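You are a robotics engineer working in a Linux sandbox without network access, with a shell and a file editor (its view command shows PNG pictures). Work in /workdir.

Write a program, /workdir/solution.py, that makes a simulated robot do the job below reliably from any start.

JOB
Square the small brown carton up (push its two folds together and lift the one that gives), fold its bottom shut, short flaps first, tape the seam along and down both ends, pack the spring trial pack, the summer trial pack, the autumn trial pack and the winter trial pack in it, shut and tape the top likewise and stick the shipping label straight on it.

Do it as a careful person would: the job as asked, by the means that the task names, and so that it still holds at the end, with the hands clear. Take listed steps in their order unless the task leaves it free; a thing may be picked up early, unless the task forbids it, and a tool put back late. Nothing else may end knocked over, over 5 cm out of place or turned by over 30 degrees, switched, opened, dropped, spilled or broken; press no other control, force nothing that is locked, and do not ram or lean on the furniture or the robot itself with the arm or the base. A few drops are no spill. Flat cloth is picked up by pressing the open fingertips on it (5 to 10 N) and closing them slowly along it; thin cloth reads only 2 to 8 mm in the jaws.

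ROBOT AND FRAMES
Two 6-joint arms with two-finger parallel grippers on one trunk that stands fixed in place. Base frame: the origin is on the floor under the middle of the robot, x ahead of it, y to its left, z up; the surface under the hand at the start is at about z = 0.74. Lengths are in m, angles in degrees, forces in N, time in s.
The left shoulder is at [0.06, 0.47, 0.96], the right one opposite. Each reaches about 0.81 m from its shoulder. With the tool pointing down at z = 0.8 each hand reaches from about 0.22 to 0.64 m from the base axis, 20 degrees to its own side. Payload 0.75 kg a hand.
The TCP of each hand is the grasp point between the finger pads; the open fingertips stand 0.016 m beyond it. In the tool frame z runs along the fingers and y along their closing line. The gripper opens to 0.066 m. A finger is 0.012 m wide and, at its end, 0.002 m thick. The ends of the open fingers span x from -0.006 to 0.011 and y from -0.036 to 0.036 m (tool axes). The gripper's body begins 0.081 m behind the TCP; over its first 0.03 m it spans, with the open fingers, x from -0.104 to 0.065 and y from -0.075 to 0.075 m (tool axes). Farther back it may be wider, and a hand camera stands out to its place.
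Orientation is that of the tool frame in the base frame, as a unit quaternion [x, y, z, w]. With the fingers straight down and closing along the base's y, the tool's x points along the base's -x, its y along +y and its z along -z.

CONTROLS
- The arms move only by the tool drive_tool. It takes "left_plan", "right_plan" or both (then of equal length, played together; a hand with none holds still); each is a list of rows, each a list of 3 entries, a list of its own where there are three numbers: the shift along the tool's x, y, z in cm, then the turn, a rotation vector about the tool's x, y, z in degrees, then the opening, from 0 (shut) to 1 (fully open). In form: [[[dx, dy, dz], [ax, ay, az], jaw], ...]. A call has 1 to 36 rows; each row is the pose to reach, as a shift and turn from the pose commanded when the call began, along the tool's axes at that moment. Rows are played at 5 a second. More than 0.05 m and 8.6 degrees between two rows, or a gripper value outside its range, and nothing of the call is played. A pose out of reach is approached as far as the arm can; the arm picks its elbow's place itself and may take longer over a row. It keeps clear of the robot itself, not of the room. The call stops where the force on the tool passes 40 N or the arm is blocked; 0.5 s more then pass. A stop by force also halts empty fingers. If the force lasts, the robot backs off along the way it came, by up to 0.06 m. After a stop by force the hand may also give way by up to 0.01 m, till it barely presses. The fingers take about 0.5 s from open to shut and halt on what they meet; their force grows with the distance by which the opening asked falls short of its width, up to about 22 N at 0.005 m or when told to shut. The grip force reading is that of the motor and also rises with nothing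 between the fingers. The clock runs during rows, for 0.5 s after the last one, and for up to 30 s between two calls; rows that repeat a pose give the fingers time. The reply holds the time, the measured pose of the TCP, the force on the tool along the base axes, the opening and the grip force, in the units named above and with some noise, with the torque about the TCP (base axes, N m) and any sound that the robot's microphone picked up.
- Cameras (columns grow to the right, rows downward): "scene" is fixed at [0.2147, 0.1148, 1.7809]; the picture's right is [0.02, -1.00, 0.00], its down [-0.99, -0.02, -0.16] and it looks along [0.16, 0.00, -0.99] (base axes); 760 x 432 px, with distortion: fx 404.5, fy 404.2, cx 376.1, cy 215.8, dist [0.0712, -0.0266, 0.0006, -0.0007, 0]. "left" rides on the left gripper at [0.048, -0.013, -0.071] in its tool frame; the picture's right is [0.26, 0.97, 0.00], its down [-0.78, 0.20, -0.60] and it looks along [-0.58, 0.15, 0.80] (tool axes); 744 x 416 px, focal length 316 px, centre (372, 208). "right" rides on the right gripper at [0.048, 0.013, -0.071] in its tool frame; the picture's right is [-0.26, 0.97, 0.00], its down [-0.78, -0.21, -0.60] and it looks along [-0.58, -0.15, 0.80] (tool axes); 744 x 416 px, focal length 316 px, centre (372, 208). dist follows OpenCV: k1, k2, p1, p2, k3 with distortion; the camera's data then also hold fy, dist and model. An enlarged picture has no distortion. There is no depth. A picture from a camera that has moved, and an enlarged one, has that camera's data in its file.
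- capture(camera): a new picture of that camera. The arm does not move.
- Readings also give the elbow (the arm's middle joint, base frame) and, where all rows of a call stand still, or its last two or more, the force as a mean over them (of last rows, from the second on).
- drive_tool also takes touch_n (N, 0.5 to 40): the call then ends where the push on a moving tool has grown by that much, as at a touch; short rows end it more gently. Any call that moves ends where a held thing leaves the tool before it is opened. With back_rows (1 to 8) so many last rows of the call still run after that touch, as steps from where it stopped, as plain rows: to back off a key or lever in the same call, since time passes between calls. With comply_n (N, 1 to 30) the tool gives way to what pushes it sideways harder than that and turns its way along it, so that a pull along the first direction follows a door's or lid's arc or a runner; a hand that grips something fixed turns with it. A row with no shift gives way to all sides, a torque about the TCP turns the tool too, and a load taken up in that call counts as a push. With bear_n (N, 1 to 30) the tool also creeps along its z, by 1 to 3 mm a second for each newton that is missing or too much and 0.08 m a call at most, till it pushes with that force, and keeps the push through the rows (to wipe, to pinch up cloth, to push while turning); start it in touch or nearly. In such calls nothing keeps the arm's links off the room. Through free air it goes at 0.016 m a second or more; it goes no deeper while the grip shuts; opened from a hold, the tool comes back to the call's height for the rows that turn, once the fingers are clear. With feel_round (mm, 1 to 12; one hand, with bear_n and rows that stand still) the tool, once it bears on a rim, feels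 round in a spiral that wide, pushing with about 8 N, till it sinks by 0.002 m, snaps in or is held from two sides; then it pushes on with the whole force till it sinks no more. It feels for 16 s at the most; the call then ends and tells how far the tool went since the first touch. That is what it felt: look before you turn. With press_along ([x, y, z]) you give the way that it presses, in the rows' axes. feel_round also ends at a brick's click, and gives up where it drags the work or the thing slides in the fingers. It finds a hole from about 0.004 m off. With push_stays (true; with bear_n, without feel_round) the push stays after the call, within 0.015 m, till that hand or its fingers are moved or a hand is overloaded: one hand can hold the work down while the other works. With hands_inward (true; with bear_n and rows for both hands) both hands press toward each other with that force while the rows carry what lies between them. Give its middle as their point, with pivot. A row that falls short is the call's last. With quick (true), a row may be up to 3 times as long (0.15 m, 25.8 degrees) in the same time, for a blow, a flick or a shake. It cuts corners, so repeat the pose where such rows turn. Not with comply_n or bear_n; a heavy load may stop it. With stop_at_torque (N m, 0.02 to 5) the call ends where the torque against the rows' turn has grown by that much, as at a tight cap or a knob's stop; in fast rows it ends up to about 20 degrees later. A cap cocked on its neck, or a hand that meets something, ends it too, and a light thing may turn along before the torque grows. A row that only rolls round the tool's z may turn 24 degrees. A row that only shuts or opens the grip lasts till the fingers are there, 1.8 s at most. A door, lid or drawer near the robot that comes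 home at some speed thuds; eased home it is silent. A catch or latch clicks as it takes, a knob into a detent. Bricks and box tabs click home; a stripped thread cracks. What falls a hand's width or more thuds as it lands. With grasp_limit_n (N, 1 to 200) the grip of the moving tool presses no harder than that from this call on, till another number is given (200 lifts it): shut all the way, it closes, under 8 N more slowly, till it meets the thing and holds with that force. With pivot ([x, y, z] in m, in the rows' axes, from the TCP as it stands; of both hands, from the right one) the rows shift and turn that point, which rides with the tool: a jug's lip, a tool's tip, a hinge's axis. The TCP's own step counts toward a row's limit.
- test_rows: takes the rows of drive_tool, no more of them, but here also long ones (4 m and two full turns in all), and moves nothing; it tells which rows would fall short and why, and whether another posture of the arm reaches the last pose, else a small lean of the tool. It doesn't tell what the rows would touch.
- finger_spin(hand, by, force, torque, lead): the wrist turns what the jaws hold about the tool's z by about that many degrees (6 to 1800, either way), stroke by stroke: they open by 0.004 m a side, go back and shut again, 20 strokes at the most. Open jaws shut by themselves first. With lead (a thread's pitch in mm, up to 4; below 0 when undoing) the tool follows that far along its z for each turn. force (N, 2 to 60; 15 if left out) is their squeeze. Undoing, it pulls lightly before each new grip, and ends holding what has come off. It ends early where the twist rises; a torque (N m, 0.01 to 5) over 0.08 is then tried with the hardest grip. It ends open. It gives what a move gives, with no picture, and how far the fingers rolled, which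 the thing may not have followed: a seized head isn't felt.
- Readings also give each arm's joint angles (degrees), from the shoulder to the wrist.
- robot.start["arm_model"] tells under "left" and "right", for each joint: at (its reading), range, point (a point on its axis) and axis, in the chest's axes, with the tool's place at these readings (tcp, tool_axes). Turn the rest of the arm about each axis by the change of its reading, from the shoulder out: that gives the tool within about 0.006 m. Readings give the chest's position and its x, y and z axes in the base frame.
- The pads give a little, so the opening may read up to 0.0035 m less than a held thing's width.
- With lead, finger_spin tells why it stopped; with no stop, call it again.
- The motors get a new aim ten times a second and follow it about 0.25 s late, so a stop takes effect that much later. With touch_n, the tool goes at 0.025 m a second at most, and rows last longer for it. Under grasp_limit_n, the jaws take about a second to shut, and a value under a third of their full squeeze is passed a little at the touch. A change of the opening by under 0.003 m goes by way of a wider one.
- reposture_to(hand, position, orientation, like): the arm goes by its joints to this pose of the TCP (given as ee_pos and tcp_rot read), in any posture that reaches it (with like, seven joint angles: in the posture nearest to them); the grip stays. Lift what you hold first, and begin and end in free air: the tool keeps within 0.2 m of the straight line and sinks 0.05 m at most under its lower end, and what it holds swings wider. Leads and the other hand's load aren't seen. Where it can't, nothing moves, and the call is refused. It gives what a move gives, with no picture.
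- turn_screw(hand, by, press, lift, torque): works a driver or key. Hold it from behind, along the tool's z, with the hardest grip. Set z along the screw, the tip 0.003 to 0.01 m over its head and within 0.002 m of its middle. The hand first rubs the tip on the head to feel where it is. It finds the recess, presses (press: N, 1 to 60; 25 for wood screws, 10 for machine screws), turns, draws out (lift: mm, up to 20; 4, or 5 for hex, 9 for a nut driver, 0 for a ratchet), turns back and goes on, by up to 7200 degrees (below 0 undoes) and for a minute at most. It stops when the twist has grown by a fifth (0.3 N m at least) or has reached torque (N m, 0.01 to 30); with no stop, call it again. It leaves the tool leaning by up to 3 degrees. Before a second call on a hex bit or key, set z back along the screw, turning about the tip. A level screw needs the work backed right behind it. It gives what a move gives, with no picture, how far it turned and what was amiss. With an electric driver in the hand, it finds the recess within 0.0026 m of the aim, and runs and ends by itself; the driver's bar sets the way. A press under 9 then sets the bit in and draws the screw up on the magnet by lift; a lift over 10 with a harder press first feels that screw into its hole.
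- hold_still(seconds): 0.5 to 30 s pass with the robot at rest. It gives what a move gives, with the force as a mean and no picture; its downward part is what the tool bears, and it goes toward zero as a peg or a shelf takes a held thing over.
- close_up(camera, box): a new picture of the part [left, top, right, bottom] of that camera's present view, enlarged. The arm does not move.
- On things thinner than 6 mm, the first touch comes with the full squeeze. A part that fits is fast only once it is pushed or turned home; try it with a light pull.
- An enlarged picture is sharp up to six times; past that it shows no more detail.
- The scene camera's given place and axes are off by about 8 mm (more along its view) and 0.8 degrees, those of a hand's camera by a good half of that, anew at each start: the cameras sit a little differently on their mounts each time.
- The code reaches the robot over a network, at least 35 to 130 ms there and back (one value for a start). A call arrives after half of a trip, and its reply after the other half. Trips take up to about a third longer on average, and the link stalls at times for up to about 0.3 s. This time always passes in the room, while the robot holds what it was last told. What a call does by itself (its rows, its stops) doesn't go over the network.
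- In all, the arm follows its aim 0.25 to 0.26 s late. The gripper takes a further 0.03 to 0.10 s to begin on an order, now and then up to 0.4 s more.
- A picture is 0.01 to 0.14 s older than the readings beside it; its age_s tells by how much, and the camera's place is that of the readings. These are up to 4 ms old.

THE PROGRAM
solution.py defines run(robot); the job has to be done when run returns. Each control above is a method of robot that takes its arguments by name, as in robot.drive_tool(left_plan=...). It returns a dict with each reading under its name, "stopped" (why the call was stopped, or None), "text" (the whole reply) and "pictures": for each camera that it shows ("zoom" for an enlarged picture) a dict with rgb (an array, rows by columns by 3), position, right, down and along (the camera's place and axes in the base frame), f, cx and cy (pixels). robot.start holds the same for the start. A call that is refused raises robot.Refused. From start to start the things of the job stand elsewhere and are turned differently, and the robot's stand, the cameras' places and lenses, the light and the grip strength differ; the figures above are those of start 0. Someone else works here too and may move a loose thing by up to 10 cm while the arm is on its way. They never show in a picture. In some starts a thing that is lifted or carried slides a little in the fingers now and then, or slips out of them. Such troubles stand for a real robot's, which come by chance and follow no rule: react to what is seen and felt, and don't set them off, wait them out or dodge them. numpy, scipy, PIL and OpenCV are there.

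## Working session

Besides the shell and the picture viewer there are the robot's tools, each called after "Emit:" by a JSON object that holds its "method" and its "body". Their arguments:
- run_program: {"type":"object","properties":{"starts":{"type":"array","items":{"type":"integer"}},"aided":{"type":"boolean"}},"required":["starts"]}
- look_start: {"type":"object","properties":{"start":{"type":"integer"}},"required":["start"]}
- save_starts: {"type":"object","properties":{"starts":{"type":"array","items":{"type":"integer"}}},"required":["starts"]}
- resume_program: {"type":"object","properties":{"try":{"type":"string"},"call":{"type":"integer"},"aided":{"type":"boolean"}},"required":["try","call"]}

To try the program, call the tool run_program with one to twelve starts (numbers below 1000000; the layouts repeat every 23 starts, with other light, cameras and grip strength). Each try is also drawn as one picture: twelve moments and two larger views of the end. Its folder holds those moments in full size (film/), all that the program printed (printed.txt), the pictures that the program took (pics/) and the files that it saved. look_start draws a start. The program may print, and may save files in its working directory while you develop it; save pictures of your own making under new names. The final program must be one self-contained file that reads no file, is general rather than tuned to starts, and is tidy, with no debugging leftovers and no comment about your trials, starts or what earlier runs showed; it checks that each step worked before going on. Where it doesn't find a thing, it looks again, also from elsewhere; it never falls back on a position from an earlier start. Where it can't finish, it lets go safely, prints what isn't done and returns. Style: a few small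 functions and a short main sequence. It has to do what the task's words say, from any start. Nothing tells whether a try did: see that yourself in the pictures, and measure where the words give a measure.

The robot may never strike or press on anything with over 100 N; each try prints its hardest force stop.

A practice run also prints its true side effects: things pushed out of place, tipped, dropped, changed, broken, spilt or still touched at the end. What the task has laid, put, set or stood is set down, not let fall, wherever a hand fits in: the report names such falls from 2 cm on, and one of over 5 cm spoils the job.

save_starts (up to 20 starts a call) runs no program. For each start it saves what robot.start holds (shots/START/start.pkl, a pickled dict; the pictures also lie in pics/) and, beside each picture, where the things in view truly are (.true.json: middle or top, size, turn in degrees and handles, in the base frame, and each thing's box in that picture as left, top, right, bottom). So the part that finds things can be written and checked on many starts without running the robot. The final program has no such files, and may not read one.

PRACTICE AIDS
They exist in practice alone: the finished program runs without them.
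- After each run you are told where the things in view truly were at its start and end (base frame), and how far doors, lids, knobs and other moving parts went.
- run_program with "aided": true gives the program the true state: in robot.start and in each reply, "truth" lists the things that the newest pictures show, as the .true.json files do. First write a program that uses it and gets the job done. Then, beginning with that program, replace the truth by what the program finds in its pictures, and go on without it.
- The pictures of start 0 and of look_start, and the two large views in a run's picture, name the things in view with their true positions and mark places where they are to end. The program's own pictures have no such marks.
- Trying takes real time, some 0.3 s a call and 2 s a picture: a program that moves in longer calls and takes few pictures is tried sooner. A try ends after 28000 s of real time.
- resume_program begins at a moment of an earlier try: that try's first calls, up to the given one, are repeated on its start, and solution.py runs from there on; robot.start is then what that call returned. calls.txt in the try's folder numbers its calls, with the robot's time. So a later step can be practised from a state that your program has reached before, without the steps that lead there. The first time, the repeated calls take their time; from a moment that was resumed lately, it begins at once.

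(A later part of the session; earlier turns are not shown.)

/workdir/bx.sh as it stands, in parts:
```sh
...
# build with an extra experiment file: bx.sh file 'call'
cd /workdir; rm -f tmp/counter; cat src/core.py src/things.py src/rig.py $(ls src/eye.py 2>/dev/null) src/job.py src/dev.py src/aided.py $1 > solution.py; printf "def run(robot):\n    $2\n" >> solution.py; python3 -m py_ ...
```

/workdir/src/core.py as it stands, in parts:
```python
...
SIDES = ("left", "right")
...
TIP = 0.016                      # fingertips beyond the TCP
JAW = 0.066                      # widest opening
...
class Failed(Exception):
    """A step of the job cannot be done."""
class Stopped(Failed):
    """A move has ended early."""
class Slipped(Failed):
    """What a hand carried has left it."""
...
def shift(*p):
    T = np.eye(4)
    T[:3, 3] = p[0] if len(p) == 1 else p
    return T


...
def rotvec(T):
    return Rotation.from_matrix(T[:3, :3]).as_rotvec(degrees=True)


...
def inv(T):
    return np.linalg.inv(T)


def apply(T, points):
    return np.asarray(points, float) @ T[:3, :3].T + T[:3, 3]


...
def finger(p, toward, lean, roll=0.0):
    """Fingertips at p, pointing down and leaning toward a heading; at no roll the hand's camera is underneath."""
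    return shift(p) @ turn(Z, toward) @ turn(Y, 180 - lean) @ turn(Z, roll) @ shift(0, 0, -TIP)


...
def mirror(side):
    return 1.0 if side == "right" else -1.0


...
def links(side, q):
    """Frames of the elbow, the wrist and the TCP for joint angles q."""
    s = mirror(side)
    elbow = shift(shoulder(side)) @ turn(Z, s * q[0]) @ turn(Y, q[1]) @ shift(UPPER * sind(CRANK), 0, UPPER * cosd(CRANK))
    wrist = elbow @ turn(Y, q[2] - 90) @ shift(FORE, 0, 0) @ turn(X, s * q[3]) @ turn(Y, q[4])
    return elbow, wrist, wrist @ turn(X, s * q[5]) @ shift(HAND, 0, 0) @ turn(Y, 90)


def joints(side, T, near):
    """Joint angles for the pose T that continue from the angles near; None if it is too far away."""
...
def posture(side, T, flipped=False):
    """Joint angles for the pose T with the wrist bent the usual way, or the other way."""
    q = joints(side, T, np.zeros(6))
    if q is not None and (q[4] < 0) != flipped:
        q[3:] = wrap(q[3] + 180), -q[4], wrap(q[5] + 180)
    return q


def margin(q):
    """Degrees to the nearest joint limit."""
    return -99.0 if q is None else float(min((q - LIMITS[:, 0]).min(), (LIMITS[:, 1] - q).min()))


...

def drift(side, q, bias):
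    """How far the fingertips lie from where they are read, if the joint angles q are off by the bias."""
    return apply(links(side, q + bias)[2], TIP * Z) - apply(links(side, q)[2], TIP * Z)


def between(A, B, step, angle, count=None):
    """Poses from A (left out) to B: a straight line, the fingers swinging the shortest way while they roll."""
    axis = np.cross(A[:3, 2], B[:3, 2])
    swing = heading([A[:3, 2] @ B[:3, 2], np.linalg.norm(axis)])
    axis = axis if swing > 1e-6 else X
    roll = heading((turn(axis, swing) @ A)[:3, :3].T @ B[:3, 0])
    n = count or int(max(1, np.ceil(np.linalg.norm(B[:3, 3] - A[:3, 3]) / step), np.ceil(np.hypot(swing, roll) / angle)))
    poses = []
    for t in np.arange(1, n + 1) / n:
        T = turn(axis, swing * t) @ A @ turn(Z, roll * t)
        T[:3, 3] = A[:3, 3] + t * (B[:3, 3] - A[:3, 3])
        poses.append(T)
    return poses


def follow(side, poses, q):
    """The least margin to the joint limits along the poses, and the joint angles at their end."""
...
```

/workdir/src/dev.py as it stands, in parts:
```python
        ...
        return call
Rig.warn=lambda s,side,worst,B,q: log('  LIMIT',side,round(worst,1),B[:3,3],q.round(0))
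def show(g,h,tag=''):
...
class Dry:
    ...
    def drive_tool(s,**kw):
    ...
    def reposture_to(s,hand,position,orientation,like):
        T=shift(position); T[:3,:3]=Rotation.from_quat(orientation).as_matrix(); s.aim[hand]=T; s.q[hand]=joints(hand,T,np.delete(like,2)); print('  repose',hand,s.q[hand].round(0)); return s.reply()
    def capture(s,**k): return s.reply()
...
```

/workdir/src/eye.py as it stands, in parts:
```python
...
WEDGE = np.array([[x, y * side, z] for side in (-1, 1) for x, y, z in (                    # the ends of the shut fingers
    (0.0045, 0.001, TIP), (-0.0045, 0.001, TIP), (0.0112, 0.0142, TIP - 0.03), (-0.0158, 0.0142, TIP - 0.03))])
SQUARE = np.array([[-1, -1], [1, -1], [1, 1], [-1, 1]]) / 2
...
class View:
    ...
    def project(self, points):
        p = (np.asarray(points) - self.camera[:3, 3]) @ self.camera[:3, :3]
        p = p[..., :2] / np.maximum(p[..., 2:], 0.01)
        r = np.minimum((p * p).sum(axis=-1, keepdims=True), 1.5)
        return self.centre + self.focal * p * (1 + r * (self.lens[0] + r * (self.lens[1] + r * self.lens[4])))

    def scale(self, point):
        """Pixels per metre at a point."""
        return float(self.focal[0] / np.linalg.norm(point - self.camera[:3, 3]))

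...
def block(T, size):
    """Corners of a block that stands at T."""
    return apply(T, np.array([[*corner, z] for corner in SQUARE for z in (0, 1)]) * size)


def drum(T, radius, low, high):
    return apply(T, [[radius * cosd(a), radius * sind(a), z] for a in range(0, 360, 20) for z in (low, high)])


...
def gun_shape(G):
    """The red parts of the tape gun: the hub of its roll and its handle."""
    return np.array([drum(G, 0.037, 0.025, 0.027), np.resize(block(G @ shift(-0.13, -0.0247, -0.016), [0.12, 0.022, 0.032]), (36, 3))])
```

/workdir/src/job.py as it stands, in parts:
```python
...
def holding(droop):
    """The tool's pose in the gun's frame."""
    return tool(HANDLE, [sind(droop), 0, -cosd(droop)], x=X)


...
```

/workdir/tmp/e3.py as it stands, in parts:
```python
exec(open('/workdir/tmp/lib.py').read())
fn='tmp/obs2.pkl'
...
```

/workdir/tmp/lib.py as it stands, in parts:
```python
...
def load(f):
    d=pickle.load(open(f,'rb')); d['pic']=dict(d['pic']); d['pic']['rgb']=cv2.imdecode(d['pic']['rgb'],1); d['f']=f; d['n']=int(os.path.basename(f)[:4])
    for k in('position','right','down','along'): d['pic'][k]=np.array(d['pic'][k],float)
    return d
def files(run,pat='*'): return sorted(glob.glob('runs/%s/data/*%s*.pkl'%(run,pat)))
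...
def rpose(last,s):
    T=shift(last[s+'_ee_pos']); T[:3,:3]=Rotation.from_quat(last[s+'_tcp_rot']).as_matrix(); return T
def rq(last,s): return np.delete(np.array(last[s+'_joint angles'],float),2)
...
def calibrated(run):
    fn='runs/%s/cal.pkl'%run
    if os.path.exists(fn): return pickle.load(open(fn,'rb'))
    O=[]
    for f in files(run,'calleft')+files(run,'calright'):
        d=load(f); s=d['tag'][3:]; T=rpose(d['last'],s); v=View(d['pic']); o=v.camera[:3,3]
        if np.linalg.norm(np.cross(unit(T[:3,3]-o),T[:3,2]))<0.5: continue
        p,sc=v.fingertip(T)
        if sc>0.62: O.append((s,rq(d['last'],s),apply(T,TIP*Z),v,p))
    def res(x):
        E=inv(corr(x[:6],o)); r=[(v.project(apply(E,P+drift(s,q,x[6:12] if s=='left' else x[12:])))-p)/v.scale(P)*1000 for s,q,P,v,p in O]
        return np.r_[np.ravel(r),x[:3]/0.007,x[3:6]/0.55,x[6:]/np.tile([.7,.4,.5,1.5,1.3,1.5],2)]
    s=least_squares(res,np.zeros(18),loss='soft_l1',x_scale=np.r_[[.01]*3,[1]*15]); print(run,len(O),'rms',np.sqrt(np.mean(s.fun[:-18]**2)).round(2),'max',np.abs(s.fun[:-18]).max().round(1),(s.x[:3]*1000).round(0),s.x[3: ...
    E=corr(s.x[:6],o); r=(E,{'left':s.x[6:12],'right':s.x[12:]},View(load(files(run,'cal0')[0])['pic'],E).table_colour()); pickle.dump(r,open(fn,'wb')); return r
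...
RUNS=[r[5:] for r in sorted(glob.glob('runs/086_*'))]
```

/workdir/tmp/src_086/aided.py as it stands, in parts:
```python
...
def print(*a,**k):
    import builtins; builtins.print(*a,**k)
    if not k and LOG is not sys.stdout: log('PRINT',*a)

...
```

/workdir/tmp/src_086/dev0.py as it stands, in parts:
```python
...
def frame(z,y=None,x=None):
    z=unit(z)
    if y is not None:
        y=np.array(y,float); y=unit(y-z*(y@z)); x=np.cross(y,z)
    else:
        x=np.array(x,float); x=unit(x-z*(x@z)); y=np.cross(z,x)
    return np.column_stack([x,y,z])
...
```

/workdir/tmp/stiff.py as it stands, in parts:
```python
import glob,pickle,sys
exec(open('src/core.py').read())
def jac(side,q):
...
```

```bash
cd /workdir; python3 - <<'EOF'
s=open('src/eye.py').read()
s=s.replace('''    (0.0045, 0.001, TIP), (-0.0045, 0.001, TIP), (0.0112, 0.0142, TIP - 0.03), (-0.0158, 0.0142, TIP - 0.03))])''','''    (0.008, 0.001, 0.0145), (-0.001, 0.001, 0.0145), (0.0147, 0.0142, -0.0155), (-0.0123, 0.0142, -0.0155))])''')
s=s.replace('''drum(G, 0.037, 0.025, 0.027), np.resize(block(G @ shift(-0.13, -0.0247, -0.016), [0.12, 0.022, 0.032])''','''drum(G, 0.0365, 0.024, 0.026), np.resize(block(G @ shift(-0.125, -0.0247, -0.014), [0.13, 0.019, 0.028])''')
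open('src/eye.py','w').write(s)
c=open('src/core.py').read()
a=c.index('def drift'); b=c.index('def between(A')
c=c[:a]+'''def biased(side, T, bias, near):
    """Where the tool is if the joints are turned by the bias from the angles that give the pose T."""
    q = joints(side, T, near)
    q = near if q is None else q
    return links(side, q + bias)[2] @ inv(links(side, q)[2]) @ T


'''+c[b:]
open('src/core.py','w').write(c)
l=open('tmp/lib.py').read()
l=l.replace("O.append((s,rq(d['last'],s),apply(T,TIP*Z),v,p))","O.append((s,rq(d['last'],s),T,v,p))").replace("r=[(v.project(apply(E,P+drift(s,q,x[6:12] if s=='left' else x[12:])))-p)/v.scale(P)*1000 for s,q,P,v,p in O]","r=[(v.project(apply(E@biased(s,T,x[6:12] if s=='left' else x[12:],q),TIP*Z))-p)/v.scale(T[:3,3])*2000 for s,q,T,v,p in O]").replace("[.7,.4,.5,1.5,1.3,1.5]","[.85,.3,.4,1.5,1.3,1.5]")
open('tmp/lib.py','w').write(l)
EOF
cat > src/rig.py <<'EOF'


# ------------------------------------------------------------------ motion

class Rig:
    """The robot, moved by true poses in the base frame."""

    def __init__(self, robot):
        self.robot, self.last, self.load = robot, robot.start, None
        self.bias = {s: np.zeros(6) for s in SIDES}       # true joint angles less their readings
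        self.rest = {s: finger([0.27, -0.43 * mirror(s), 1.02], 0, 10) for s in SIDES}
        self.sent = {s: self.reading(s) for s in SIDES}
        self.jaw = {s: float(np.clip(round(self.width(s) / JAW, 1), 0, 1)) for s in SIDES}

    @property
    def aim(self):
        return {s: self.true(s, T) for s, T in self.sent.items()}

    def true(self, side, T):
        return biased(side, T, self.bias[side], self.angles(side))

    def reading(self, side):
        T = shift(self.last[side + "_ee_pos"])
        T[:3, :3] = Rotation.from_quat(self.last[side + "_tcp_rot"]).as_matrix()
        return T

    def pose(self, side):
        return self.true(side, self.reading(side))

    def angles(self, side):
        return np.delete(np.array(self.last[side + "_joint angles"], float), 2)

    def width(self, side):
        return self.last[side + "_gripper_width"]

    def force(self, side):
        return np.array(self.last[side + "_ft_force"])

    def legs(self, side, ways, step, angle):
        """Start, end, number of rows and opening for each of the ways: a pose, an opening, both, or None to wait."""
        A, jaw, q, legs = self.sent[side], self.jaw[side], self.angles(side), []
        for way in ways:
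            B, jaw = way if isinstance(way, tuple) else (None, jaw if way is None else way) if np.ndim(way) == 0 else (way, jaw)
            if B is not None:
                worst, q = follow(side, between(A, B, 0.03, 7), q); self.warn(side, worst, B, q)
            B = A if B is None else biased(side, B, -self.bias[side], q)
            legs.append((A, B, len(between(A, B, step, angle)), jaw))
            A = B
        return legs

    def warn(self, *a):
        pass

    def move(self, left=None, right=None, step=0.03, angle=7.0, **options):
        """Take one or both hands through their ways, in step with each other. Returns False if stopped early."""
        plans = {s: w if isinstance(w, list) else [w] for s, w in zip(SIDES, (left, right)) if w is not None}
        count = max(len(w) for w in plans.values())
        legs = {s: self.legs(s, w + [None] * (count - len(w)), step, angle) for s, w in plans.items()}
        rows = {s: [] for s in plans}
        for k in range(count):
            n = max(legs[s][k][2] for s in plans)
            for s in plans:
                A, B, _, jaw = legs[s][k]
                rows[s] += [(T, jaw) for T in between(A, B, step, angle, n)]
        total = len(next(iter(rows.values())))
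        size = int(np.ceil(total / np.ceil(total / 36)))
        return all(self.play({s: r[k:k + size] for s, r in rows.items()}, options) for k in range(0, total, size))

    def go(self, side, *ways, **options):
        return self.move(**{side: list(ways)}, **options)

    def glide(self, jaw=None, rate=8.0, **goals):
        """Go through free air to a goal (pose, joint angles) for one or both hands, turning all joints evenly."""
        starts = {s: joints(s, self.aim[s], self.angles(s)) for s in goals}
        starts = {s: self.angles(s) if q is None else q for s, q in starts.items()}
        if any(margin(q) < 0 for _, q in goals.values()):
            raise Failed("a pose is out of reach")
        count = int(1 + max(np.abs(q - starts[s]).max() / rate for s, (_, q) in goals.items()))
        paths = {s: [links(s, starts[s] + (q - starts[s]) * k / count)[2] for k in range(1, count)] + [T] for s, (T, q) in goals.items()}
        self.move(**{s: [(T, self.jaw[s] if jaw is None else jaw) for T in path] for s, path in paths.items()}, step=0.045, angle=8.3)

    def fly(self, left=None, right=None, jaw=None):
        self.glide(jaw, **{s: (T, posture(s, T)) for s, T in zip(SIDES, (left, right)) if T is not None})

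    def play(self, rows, options):
        plans = {}
        for s, r in rows.items():
            steps = [(inv(self.sent[s]) @ T, jaw) for T, jaw in r]
            plans[s + "_plan"] = [[(100 * D[:3, 3]).tolist(), rotvec(D).tolist(), float(jaw)] for D, jaw in steps]
        self.last = self.robot.drive_tool(**plans, **options)
        text, why = self.last["text"], self.last["stopped"]
        stopped, before = "out of reach" in text or why, self.aim
        for s, r in rows.items():
            self.sent[s], self.jaw[s] = self.reached(s, r) if stopped else r[-1]
        if stopped and "row's line" not in text:
            self.sent.update({s: self.reading(s) for s in (SIDES if why else rows)})
        if why and "held thing left" in why:
            if self.load and "(%s hand" % self.load[0] in why:
                load, self.load = self.load[1], None
                raise Slipped(load + " has slipped out of the fingers")
            done = int(re.search(r"row (\d+)", why).group(1))
            rest = {s: [(self.true(s, T), jaw) for T, jaw in r[done - 1:] or r[-1:]] for s, r in rows.items()}
            return self.move(**{**before, **rest}, **options)
        if stopped and not options.get("touch_n"):
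            raise Stopped(why or "a pose is out of reach")
        return not stopped

    def reached(self, side, rows):
        """The point of the rows' path nearest to where the tool stopped."""
        now, A, near = self.reading(side), self.sent[side], []
        for B, jaw in rows:
            near += [(T, jaw) for T in [A] + between(A, B, 0.001, 0.5)]
            A = B
        return min(near, key=lambda r: np.linalg.norm(r[0][:3, 3] - now[:3, 3]) + 0.002 * np.linalg.norm(rotvec(inv(r[0]) @ now)))

    def look(self, camera, box=None):
        if box is None:
            return self.robot.capture(camera=camera)["pictures"][camera]
        return self.robot.close_up(camera=camera, box=box)["pictures"]["zoom"]

    def repose(self, side, T, q):
        """Go to a pose by the joints, ending in the posture nearest to the joint angles q."""
        T = biased(side, T, -self.bias[side], q)
        self.last = self.robot.reposture_to(hand=side, position=T[:3, 3].tolist(), like=np.insert(q, 2, 0).tolist(),
                                            orientation=Rotation.from_matrix(T[:3, :3]).as_quat().tolist())
        self.sent[side] = T
EOF
sed -i "s/^Rig.warn=lambda s,side,worst,B,q: log(/Rig.warn=lambda s,side,worst,B,q: worst<0 and log(/" src/dev.py
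rm runs/086_*/cal.pkl; cat > tmp/e4.py <<'EOF'
exec(open('/workdir/tmp/lib.py').read())
for run in RUNS: calibrated(run)
for run in RUNS:
    E,b,tint=calibrated(run)
    for f in files(run,'note'):
        d=load(f)
        if d['note'] not in('beside','wall','top','half','end','far wall','down'): continue
        t=d['now'].get('red tape gun')
        if not t: continue
        T=rpose(d['last'],'right'); q=rq(d['last'],'right'); U=biased('right',T,b['right'],q); H=holding(45)
        def ingun(T):
            c=apply(H@inv(T),t['centre']); h=apply(H@inv(T),t['handles'][0]); return (1000*(c-[-0.036,-0.008,0])).round().astype(int),(1000*(h-[-0.1303,-0.0247,0])).round().astype(int)
        print(run[4:],d['n'],'%-8s'%d['note'],'raw',*ingun(T),'cal',*ingun(U),'F',np.round(d['last']['right_ft_force']).astype(int),'M',d['last']['right_moment'],'q',q.round().astype(int),d['last']['right_gripper_width'])
EOF
python3 tmp/e4.py
```

```text
086_start1 18 rms 0.46 max 1.2 [-3. -0.  1.] [-0.1  0.1 -1.   1.1 -0.1 -0.1 -0.8 -0.6  0.  -0.   0.2  0.  -0.4  1.5 -0. ]
086_start10 6 rms 0.5 max 0.8 [ -1. -16.  -0.] [-0.   0.5 -0.  -0.2 -0.   0.  -0.1  1.6  0.   3.7 -0.1 -0.4 -2.  -0.5 -0. ]
086_start12 17 rms 0.83 max 3.1 [ -1.   0. -15.] [ 0.3  0.5 -1.   0.7 -0.1 -0.1  0.1 -1.7 -0.  -0.2  0.1 -0.2 -0.5  0.4 -0. ]
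086_start16 20 rms 0.54 max 1.5 [ -2.   5. -19.] [ 0.7 -0.4 -0.7  0.9  0.1  0.2 -1.6 -0.5  0.  -0.6 -0.1 -0.   2.5  0.3  0. ]
086_start19 16 rms 0.76 max 2.2 [-5.  1. -5.] [ 0.6 -0.4  0.5 -0.2  0.   0.2  0.7  0.8  0.   0.  -0.  -0.   0.7  0.9 -0. ]
086_start21 17 rms 0.86 max 2.1 [-9.  2. -0.] [-0.2 -0.5  0.1 -0.5  0.1  0.7  0.7  1.9  0.  -0.7 -0.1  0.2  3.   1.7  0. ]
086_start4 8 rms 0.28 max 0.7 [11. 15. -4.] [-1.1 -0.1  0.1  0.3  0.2  0.1 -2.4  0.9  0.   0.4 -0.3 -0.3 -0.8 -0.5  0. ]
086_start8 15 rms 0.67 max 1.5 [19.  7.  4.] [ 0.2  0.   0.8  1.3  0.  -0.  -2.5 -0.5  0.   1.  -0.  -0.  -0.8 -1.9  0. ]
start1 235 beside   raw [-2 -1 -3] [-1  3 -5] cal [-7  2 -7] [-6  4 -7] F [-8 -1 -6] M [0.07, -0.12, -0.09] q [  6  35  58  45  70 -46] 0.0218
start1 242 wall     raw [-2  0 -3] [-1  0 -4] cal [-7  3 -7] [-5  2 -5] F [12 -2 -3] M [-0.41, -0.38, 0.18] q [ 10  28  72  45  62 -49] 0.0218
start1 254 top      raw [-1  1 -2] [-1  4 -3] cal [-6  2 -6] [-6  4 -5] F [6 2 5] M [0.32, 0.4, 0.09] q [ 17  20  66  34  63 -35] 0.0216
start1 257 half     raw [ 0  2 -2] [ 0  4 -3] cal [-5  2 -7] [-6  4 -4] F [5 4 3] M [0.15, 0.11, -0.01] q [ 40   4  86   4  46 -16] 0.0216
start1 265 end      raw [-1  5 -2] [-1  6 -3] cal [-5  2 -7] [-6  5 -4] F [-1 -3  0] M [0.05, 0.09, 0.07] q [ 64   2  88 -25  49  15] 0.0216
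start1 272 far wall raw [ 0  2 -3] [ 0 13 -3] cal [-3 -2 -7] [-3 11 -5] F [-6 11 -3] M [0.51, 0.9, -0.17] q [ 92  25  84 -71  73  38] 0.0225
start1 274 down     raw [-1  3 -4] [ 0 13 -4] cal [-3 -2 -7] [-3 11 -5] F [-6  5 -1] M [0.55, 0.87, -0.18] q [ 92  27  88 -74  71  46] 0.0225
start16 285 beside   raw [-5  3  1] [-3  2  4] cal [1 7 3] [3 2 4] F [-6  0 -5] M [-0.01, -0.06, -0.1] q [  5  22  81  48  63 -53] 0.0217
start16 293 wall     raw [-3  4  1] [-3  2  4] cal [2 7 4] [3 1 4] F [10 -3 -3] M [-0.47, -0.42, 0.03] q [ 10  14  93  48  56 -54] 0.0217
start16 309 top      raw [-2  2  2] [-1  2  4] cal [2 6 3] [3 2 4] F [6 1 2] M [0.22, 0.34, 0.05] q [ 19   6  86  34  58 -36] 0.0219
start16 312 half     raw [5 2 4] [5 2 4] cal [3 6 3] [5 2 3] F [4 4 4] M [0.26, 0.02, 0.02] q [47 -7 97 -5 45 -3] 0.0219
start16 320 end      raw [8 1 6] [9 2 4] cal [4 5 3] [5 2 3] F [ 0 -3  1] M [0.13, -0.27, 0.12] q [ 74  -2  93 -34  55  29] 0.0219
start16 326 far wall raw [16 -4  8] [16  5  1] cal [8 0 4] [7 7 1] F [-7 10 -5] M [0.59, 0.88, -0.24] q [100  27  81 -69  82  40] 0.0231
start16 328 down     raw [16 -3  8] [16  6  2] cal [8 0 3] [8 7 1] F [-5  5 -1] M [0.65, 0.88, -0.17] q [100  29  85 -70  80  48] 0.0231
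start16 502 beside   raw [-4  5  1] [-3  4  3] cal [2 6 4] [3 2 3] F [-7 -1 -4] M [0.04, -0.12, -0.12] q [  5  24  91  54  52 -62] 0.0215
start16 511 wall     raw [-4  6  1] [-2  3  3] cal [1 7 4] [3 1 3] F [ 9 -2 -4] M [-0.54, -0.47, 0.09] q [ 11  18 102  56  44 -64] 0.0217
start16 525 top      raw [-1  3  2] [-1  5  3] cal [2 6 3] [3 4 3] F [5 1 5] M [0.37, 0.54, 0.11] q [ 20   7  99  40  42 -42] 0.0218
start16 528 half     raw [6 3 5] [5 6 4] cal [4 5 3] [4 3 3] F [4 3 5] M [0.38, -0.04, -0.02] q [ 48  -4 109 -14  30   9] 0.0218
start16 536 end      raw [9 3 6] [9 5 4] cal [4 5 2] [5 3 3] F [-1 -4  4] M [-0.02, -0.07, 0.03] q [ 73   3 100 -42  47  41] 0.0218
start16 543 far wall raw [17 -3  8] [16  6  3] cal [8 0 3] [7 7 2] F [-7 12 -6] M [0.86, 0.98, -0.17] q [ 97  38  78 -70  80  49] 0.0233
start16 545 down     raw [18 -3  8] [17  7  3] cal [ 9 -1  3] [8 7 2] F [-6  6 -1] M [0.83, 0.98, -0.12] q [ 97  40  80 -71  78  55] 0.0233
start16 595 end      raw [  61   92 -309] [ 210  134 -234] cal [  51  107 -311] [ 199  150 -237] F [2 0 2] M [0.05, 0.12, -0.03] q [ 13 -34 126  -2  79  14] 0.0659
start21 256 beside   raw [-11   3  -4] [-9  3  2] cal [-7 11 -4] [-5  5  0] F [-7 -1 -5] M [0.01, -0.12, -0.1] q [  7  25  76  47  65 -52] 0.0215
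start21 267 wall     raw [-10   4  -4] [-8  2  1] cal [-7 12 -4] [-4  4 -1] F [10 -2 -3] M [-0.39, -0.45, -0.04] q [ 10  15  89  47  58 -52] 0.0215
start21 281 top      raw [-7  4 -3] [-6  2  2] cal [-6 12 -4] [-4  4  0] F [ 8 -2  3] M [-0.09, -0.02, 0.08] q [ 17   8  85  35  58 -41] 0.0217
start21 333 beside   raw [-12   4  -4] [-11   2   2] cal [-9 11 -5] [-7  4 -1] F [-7 -2 -4] M [0.03, -0.05, -0.07] q [  6  23  78  47  63 -51] 0.0217
start21 344 wall     raw [-12   4  -5] [-11   1   1] cal [-9 12 -5] [-7  3 -1] F [11 -2 -3] M [-0.39, -0.4, -0.03] q [ 10  14  91  47  57 -52] 0.0217
start21 358 top      raw [-9  4 -4] [-8  4  0] cal [-9 11 -6] [-7  6 -2] F [6 0 4] M [0.2, 0.47, 0.11] q [ 18   6  86  35  57 -38] 0.0217
start21 361 half     raw [0 7 1] [1 6 0] cal [-6 11 -5] [-4  6 -4] F [5 3 5] M [0.29, -0.04, 0.0] q [46 -7 98 -5 44 -4] 0.0217
start21 369 end      raw [ 4 11  3] [6 8 0] cal [-5 11 -5] [-3  5 -4] F [ 0 -4  1] M [0.05, -0.12, 0.06] q [ 74  -2  94 -34  54  28] 0.0217
start21 376 far wall raw [16  5  2] [17  9  0] cal [ 3  7 -7] [ 4  9 -3] F [-7 11 -4] M [0.5, 0.95, -0.26] q [ 99  26  84 -69  81  41] 0.0228
start21 378 down     raw [16  6  1] [17 11  1] cal [ 3  6 -8] [ 4  9 -2] F [-6  3 -1] M [0.52, 0.91, -0.25] q [ 99  28  88 -71  78  49] 0.0228
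```

```bash
cd /workdir; sed -n '/== 7/,/== 8/p;/== 15/,/== 16/p' runs/086_start16/log.txt | cut -c1-230; sed -n '/== 7/,/== 8/p' runs/086_start1/log.txt | cut -c1-230 | head -40
```

```text
== 7 taping the bottom
  box #249 folded [0.343 0.005 0.917] -83 {'l': 86, 'r': 86, 'n': 38, 'f': 37} wall 90 tilt 90
  box #256 folded [ 0.377 -0.116  0.917] -43 {'l': 86, 'r': 86, 'n': 38, 'f': 37} wall 90 tilt 90
  box #258 folded [ 0.377 -0.116  0.917] -43 {'l': 86, 'r': 86, 'n': 38, 'f': 37} wall 90 tilt 90
    pressed #265 [ 0.369 -0.125] -42 [90, 90, 90, 90] [ 5 -5 16] [ 4  1 16] 
  box #270 shut [ 0.365 -0.126  0.917] -40 {'l': 90, 'r': 90, 'n': 90, 'f': 85} wall 89 tilt 90
  gun None
    beside #285 [ 0.365 -0.126] -40 [90, 90, 90, 85] [ 0  2 15] [-6  0 -5] [ 0.167  0.004 -0.058] phi 20 side -0 read [ 0.16  -0.    -0.059] off [0.002 0.008 0.013]
    wall #293 [ 0.365 -0.126] -40 [90, 90, 90, 85] [-1  3 14] [10 -3 -3] [ 0.126 -0.004 -0.069] phi 18 side 0 read [ 0.113 -0.003 -0.069] off [0.002 0.008 0.013]
  #294 drive_tool:  | heard: rip
  #295 drive_tool:  | heard: rip
    climb #297 [ 0.365 -0.126] -40 [90, 90, 90, 85] [-1  3 13] [ 3 -3 -8] [ 0.128 -0.    -0.021] phi 16 side 0 read [ 0.113 -0.001 -0.019] off [0.002 0.013 0.025]
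  #298 drive_tool:  | heard: rip
    climb #299 [ 0.365 -0.126] -40 [90, 90, 90, 85] [ 0  3 13] [ 4 -3 -7] [ 0.129 -0.002 -0.015] phi 16 side 1 read [ 0.113 -0.001 -0.012] off [0.002 0.013 0.025]
    climb #301 [ 0.365 -0.126] -40 [90, 90, 90, 85] [-1  3 14] [ 4 -2 -7] [ 0.127 -0.    -0.006] phi 16 side 1 read [ 0.113  0.    -0.005] off [0.002 0.013 0.025]
    climb #303 [ 0.365 -0.126] -40 [90, 90, 90, 85] [ 0  3 14] [ 4 -2 -6] [0.122 0.001 0.005] phi 17 side 1 read [0.108 0.003 0.007] off [0.002 0.013 0.025]
    climb #305 [ 0.365 -0.126] -40 [90, 90, 90, 85] [ 0  2 12] [ 3 -2 -5] [0.12  0.001 0.013] phi 17 side 1 read [0.106 0.003 0.014] off [0.002 0.013 0.025]
    climb #307 [ 0.365 -0.126] -40 [90, 90, 90, 86] [ 0  1 13] [ 0  0 -7] [0.1   0.006 0.023] phi 20 side 1 read [0.088 0.007 0.024] off [0.002 0.013 0.025]
  #308 drive_tool:  | heard: rip
    top #309 [ 0.365 -0.126] -40 [90, 90, 90, 90] [ 0  3 13] [6 1 2] [0.089 0.009 0.014] phi 12 side 0 read [0.083 0.011 0.007] off [0.002 0.013 0.025]
  #310 drive_tool:  | heard: rip, rip, rip, rip
    half #312 [ 0.365 -0.126] -40 [90, 90, 90, 90] [ 0  3 13] [4 4 4] [ 0.015 -0.005  0.012] phi -8 side 1 read [0.009 0.003 0.011] off [-0.     0.002  0.025]
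  #318 drive_tool:  | heard: rip
    end #320 [ 0.369 -0.122] -40 [90, 90, 90, 90] [-1  0 23] [ 0 -3  1] [-0.1   -0.018  0.012] phi -15 side 1 read [-0.103  0.001  0.014] off [-0.006  0.001  0.025]
  #322 drive_tool:  | heard: snap
    far wall #326 [ 0.369 -0.122] -40 [90, 90, 90, 90] [ 1 -1 23] [-7 10 -5] [-0.124 -0.03  -0.035] phi -52 side 2 read [-0.12  -0.003 -0.02 ] off [-0.     0.004  0.018]
    down #328 [ 0.369 -0.122] -40 [90, 90, 90, 90] [ 1 -1 23] [-5  5 -1] [-0.123 -0.028 -0.072] phi -51 side 1 read [-0.12  -0.002 -0.057] off [-0.     0.004  0.018]
  box #342 shut [ 0.37  -0.122  0.917] -40 {'l': 90, 'r': 90, 'n': 90, 'f': 90} wall 89 tilt 90
CK s8 call 342 t 561.1
== 8 turning it over
== 15 taping the top
  box #464 folded [0.33  0.027 0.845] -79 {'l': 86, 'r': 86, 'n': 36, 'f': 35} wall 90 tilt 90
  box #471 folded [ 0.378 -0.122  0.845] -44 {'l': 86, 'r': 85, 'n': 35, 'f': 34} wall 90 tilt 90
  box #473 folded [ 0.378 -0.122  0.845] -44 {'l': 86, 'r': 85, 'n': 35, 'f': 34} wall 90 tilt 90
    pressed #482 [ 0.377 -0.122] -44 [90, 90, 90, 90] [ 7 -4 16] [ 5  2 16] 
  box #487 shut [ 0.377 -0.122  0.845] -44 {'l': 90, 'r': 90, 'n': 90, 'f': 88} wall 90 tilt 90
  gun ([0.452, -0.526, 0.769], 7.0, 0, [[0.362, -0.555, 0.769]])
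    beside #502 [ 0.377 -0.122] -44 [90, 90, 90, 88] [-1  4 14] [-7 -1 -4] [ 0.167  0.002 -0.058] phi 20 side 0 read [ 0.159  0.    -0.059] off [0.002 0.01  0.013]
  #509 drive_tool:  | heard: rip
    wall #511 [ 0.377 -0.122] -44 [90, 90, 90, 88] [ 0  5 15] [ 9 -2 -4] [ 0.126 -0.004 -0.071] phi 16 side 1 read [ 0.113 -0.003 -0.069] off [0.002 0.01  0.013]
  #512 drive_tool:  | heard: rip, snap, rip
  #513 drive_tool:  | heard: rip
    climb #515 [ 0.377 -0.122] -44 [90, 90, 90, 88] [-1  5 15] [ 4 -4 -9] [ 0.124 -0.001 -0.022] phi 16 side 1 read [ 0.112 -0.001 -0.02 ] off [0.002 0.016 0.025]
  #516 drive_tool:  | heard: rip
    climb #517 [ 0.377 -0.122] -44 [90, 90, 90, 88] [ 0  5 15] [ 4 -2 -8] [ 0.125 -0.    -0.016] phi 16 side 1 read [ 0.112 -0.    -0.013] off [0.002 0.016 0.025]
    climb #519 [ 0.377 -0.122] -44 [90, 90, 90, 88] [-1  5 15] [ 3 -3 -8] [ 0.125 -0.001 -0.008] phi 16 side 1 read [ 0.112 -0.    -0.006] off [0.002 0.016 0.025]
  #520 drive_tool:  | heard: rip
    climb #521 [ 0.377 -0.122] -44 [90, 90, 90, 88] [-1  3 14] [ 4 -3 -6] [0.118 0.003 0.005] phi 17 side 1 read [0.105 0.003 0.007] off [0.002 0.016 0.025]
    climb #523 [ 0.377 -0.122] -44 [90, 90, 90, 88] [ 1  4 14] [ 1 -2 -6] [0.1   0.004 0.014] phi 19 side 2 read [0.098 0.004 0.016] off [0.002 0.016 0.025]
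  #524 drive_tool:  | heard: rip
    top #525 [ 0.377 -0.123] -44 [90, 90, 90, 89] [ 0  3 12] [5 1 5] [0.084 0.015 0.012] phi 13 side 0 read [0.084 0.016 0.013] off [0.002 0.016 0.025]
  #526 drive_tool:  | heard: rip, rip, rip
  #527 drive_tool:  | heard: rip
    half #528 [ 0.377 -0.123] -44 [90, 90, 90, 90] [ 0  4 14] [4 3 5] [ 0.009 -0.005  0.01 ] phi -6 side 0 read [0.007 0.004 0.011] off [-0.003 -0.001  0.025]
  #534 drive_tool:  | heard: rip
    end #536 [ 0.377 -0.122] -44 [90, 90, 90, 90] [-3  2 23] [-1 -4  4] [-0.098 -0.013  0.01 ] phi -15 side 2 read [-0.103 -0.001  0.014] off [-0.006  0.001  0.025]
  #538 drive_tool:  | heard: snap
    far wall #543 [ 0.377 -0.123] -44 [90, 90, 90, 90] [ 1  1 22] [-7 12 -6] [-0.124 -0.02  -0.041] phi -52 side 1 read [-0.124 -0.005 -0.025] off [0.001 0.007 0.014]
    down #545 [ 0.377 -0.123] -44 [90, 90, 90, 90] [ 0  1 24] [-6  6 -1] [-0.126 -0.018 -0.078] phi -50 side 0 read [-0.124 -0.002 -0.061] off [0.001 0.007 0.014]
  box #558 shut [ 0.377 -0.123  0.845] -44 {'l': 90, 'r': 90, 'n': 90, 'f': 90} wall 90 tilt 90
CK s16 call 558 t 967.7
== 16 sticking the label on
== 7 taping the bottom
  box #190 folded [ 0.366 -0.034  0.917] -87 {'l': 85, 'r': 85, 'n': 36, 'f': 36} wall 90 tilt 88
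  box #197 folded [ 0.398 -0.131  0.917] -42 {'l': 85, 'r': 85, 'n': 36, 'f': 36} wall 90 tilt 90
  box #199 folded [ 0.398 -0.131  0.917] -42 {'l': 85, 'r': 85, 'n': 36, 'f': 36} wall 90 tilt 90
  box #206 folded [ 0.42  -0.111  0.917] -43 {'l': 85, 'r': 85, 'n': 36, 'f': 36} wall 90 tilt 90
  box #208 folded [ 0.42  -0.111  0.917] -43 {'l': 85, 'r': 85, 'n': 36, 'f': 36} wall 90 tilt 90
    pressed #214 [ 0.42  -0.113] -39 [90, 90, 90, 90] [ 6 -5 15] [ 4  2 17] 
  box #220 shut [ 0.417 -0.115  0.917] -38 {'l': 90, 'r': 90, 'n': 90, 'f': 90} wall 89 tilt 90
  gun None
    beside #235 [ 0.417 -0.115] -38 [90, 90, 90, 90] [ 0  2 15] [-8 -1 -6] [ 0.157 -0.001 -0.054] phi 23 side 3 read [ 0.161 -0.001 -0.059] off [0.001 0.007 0.014]
    wall #242 [ 0.417 -0.115] -38 [90, 90, 90, 90] [-1  3 15] [12 -2 -3] [ 0.127 -0.005 -0.072] phi 19 side 2 read [ 0.113 -0.008 -0.074] off [0.001 0.007 0.014]
  #244 drive_tool:  | heard: rip
    climb #246 [ 0.417 -0.115] -38 [90, 90, 90, 90] [ 0  3 15] [-2 -4 -6] [ 0.126  0.004 -0.012] phi 18 side 2 read [ 0.111  0.001 -0.013] off [0.001 0.014 0.025]
    climb #248 [ 0.417 -0.115] -38 [90, 90, 90, 90] [-1  2 15] [-3 -3 -8] [ 0.126  0.004 -0.003] phi 18 side 2 read [ 0.111  0.001 -0.004] off [0.001 0.014 0.025]
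  #249 drive_tool:  | heard: rip
    climb #250 [ 0.417 -0.115] -38 [90, 90, 90, 90] [ 0  2 14] [-4 -2 -5] [0.117 0.007 0.009] phi 19 side 2 read [0.103 0.005 0.008] off [0.001 0.014 0.025]
    climb #252 [ 0.417 -0.115] -38 [90, 90, 90, 90] [ 0  2 14] [-8 -1 -7] [0.103 0.01  0.019] phi 21 side 2 read [0.088 0.009 0.019] off [0.001 0.014 0.025]
    top #254 [ 0.417 -0.115] -38 [90, 90, 90, 90] [ 1  3 14] [6 2 5] [0.093 0.015 0.013] phi 14 side 2 read [0.084 0.014 0.007] off [0.001 0.014 0.025]
  #256 drive_tool:  | heard: snap, rip
    half #257 [ 0.417 -0.115] -38 [90, 90, 90, 90] [ 0  2 15] [5 4 3] [0.018 0.006 0.013] phi -6 side 1 read [0.009 0.004 0.011] off [-0.001  0.005  0.025]
  #259 drive_tool:  | heard: rip
  #264 drive_tool:  | heard: rip, rip, rip
    end #265 [ 0.418 -0.112] -38 [90, 90, 90, 90] [ 1 -1 20] [-1 -3  0] [-0.087 -0.001  0.013] phi -14 side 1 read [-0.102  0.     0.009] off [-0.001  0.005  0.025]
  #271 drive_tool:  | heard: rip
    far wall #272 [ 0.418 -0.112] -38 [90, 90, 90, 90] [ 0  0 20] [-6 11 -3] [-0.125 -0.    -0.024] phi -51 side 1 read [-0.12  -0.001 -0.024] off [0.004 0.006 0.016]
  #273 drive_tool:  | heard: rip
    down #274 [ 0.418 -0.112] -38 [90, 90, 90, 90] [ 1 -1 20] [-6  5 -1] [-0.125  0.003 -0.059] phi -50 side -1 read [-0.119  0.001 -0.06 ] off [0.004 0.006 0.016]
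  #276 drive_tool:  | heard: snap
  LIMIT right -99.0 [ 0.5949 -0.2465  1.2152] [ 17.  25.  34.  23.  81. -31.]
  #280 drive_tool:  | right hand out of reach, approached as far as the arm can: row 14 (row 14: the arm is stretched; short by 0.004 m and 0.0 degrees)
PRINT tape seam: a pose is out of reach
  #282 drive_tool:  | right hand out of reach, approached as far as the arm can: row 1 (row 1: the arm is stretched; short by 0.005 m and 2.0 degrees) / heard: thud
  LIMIT right -99.0 [ 0.5836 -0.2698  1.2101] [ 14.  39.  16.  25.  91. -28.]
  #283 drive_tool:  | right hand out of reach, approached as far as the arm can: row 5 (row 5: the arm is stretched; short by 0.009 m and 0.0 degrees)
  LIMIT right -99.0 [ 0.5836 -0.2698  1.2101] [ 12.  38.  15.  26.  95. -28.]
  #284 drive_tool:  | right hand out of reach, approached as far as the arm can: row 2 (row 2: the arm is stretched; short by 0.012 m and 0.0 degrees)
  box #286 folded [ 0.397 -0.097  0.917] -36 {'l': 90, 'r': 90, 'n': 90, 'f': 90} wall 89 tilt 90
  box #288 folded [ 0.397 -0.097  0.917] -36 {'l': 90, 'r': 90, 'n': 90, 'f': 90} wall 89 tilt 90
  box #295 folded [ 0.416 -0.114  0.917] -42 {'l': 90, 'r': 90, 'n': 90, 'f': 90} wall 89 tilt 90
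  box #297 folded [ 0.416 -0.114  0.917] -42 {'l': 90, 'r': 90, 'n': 90, 'f': 90} wall 89 tilt 90
```

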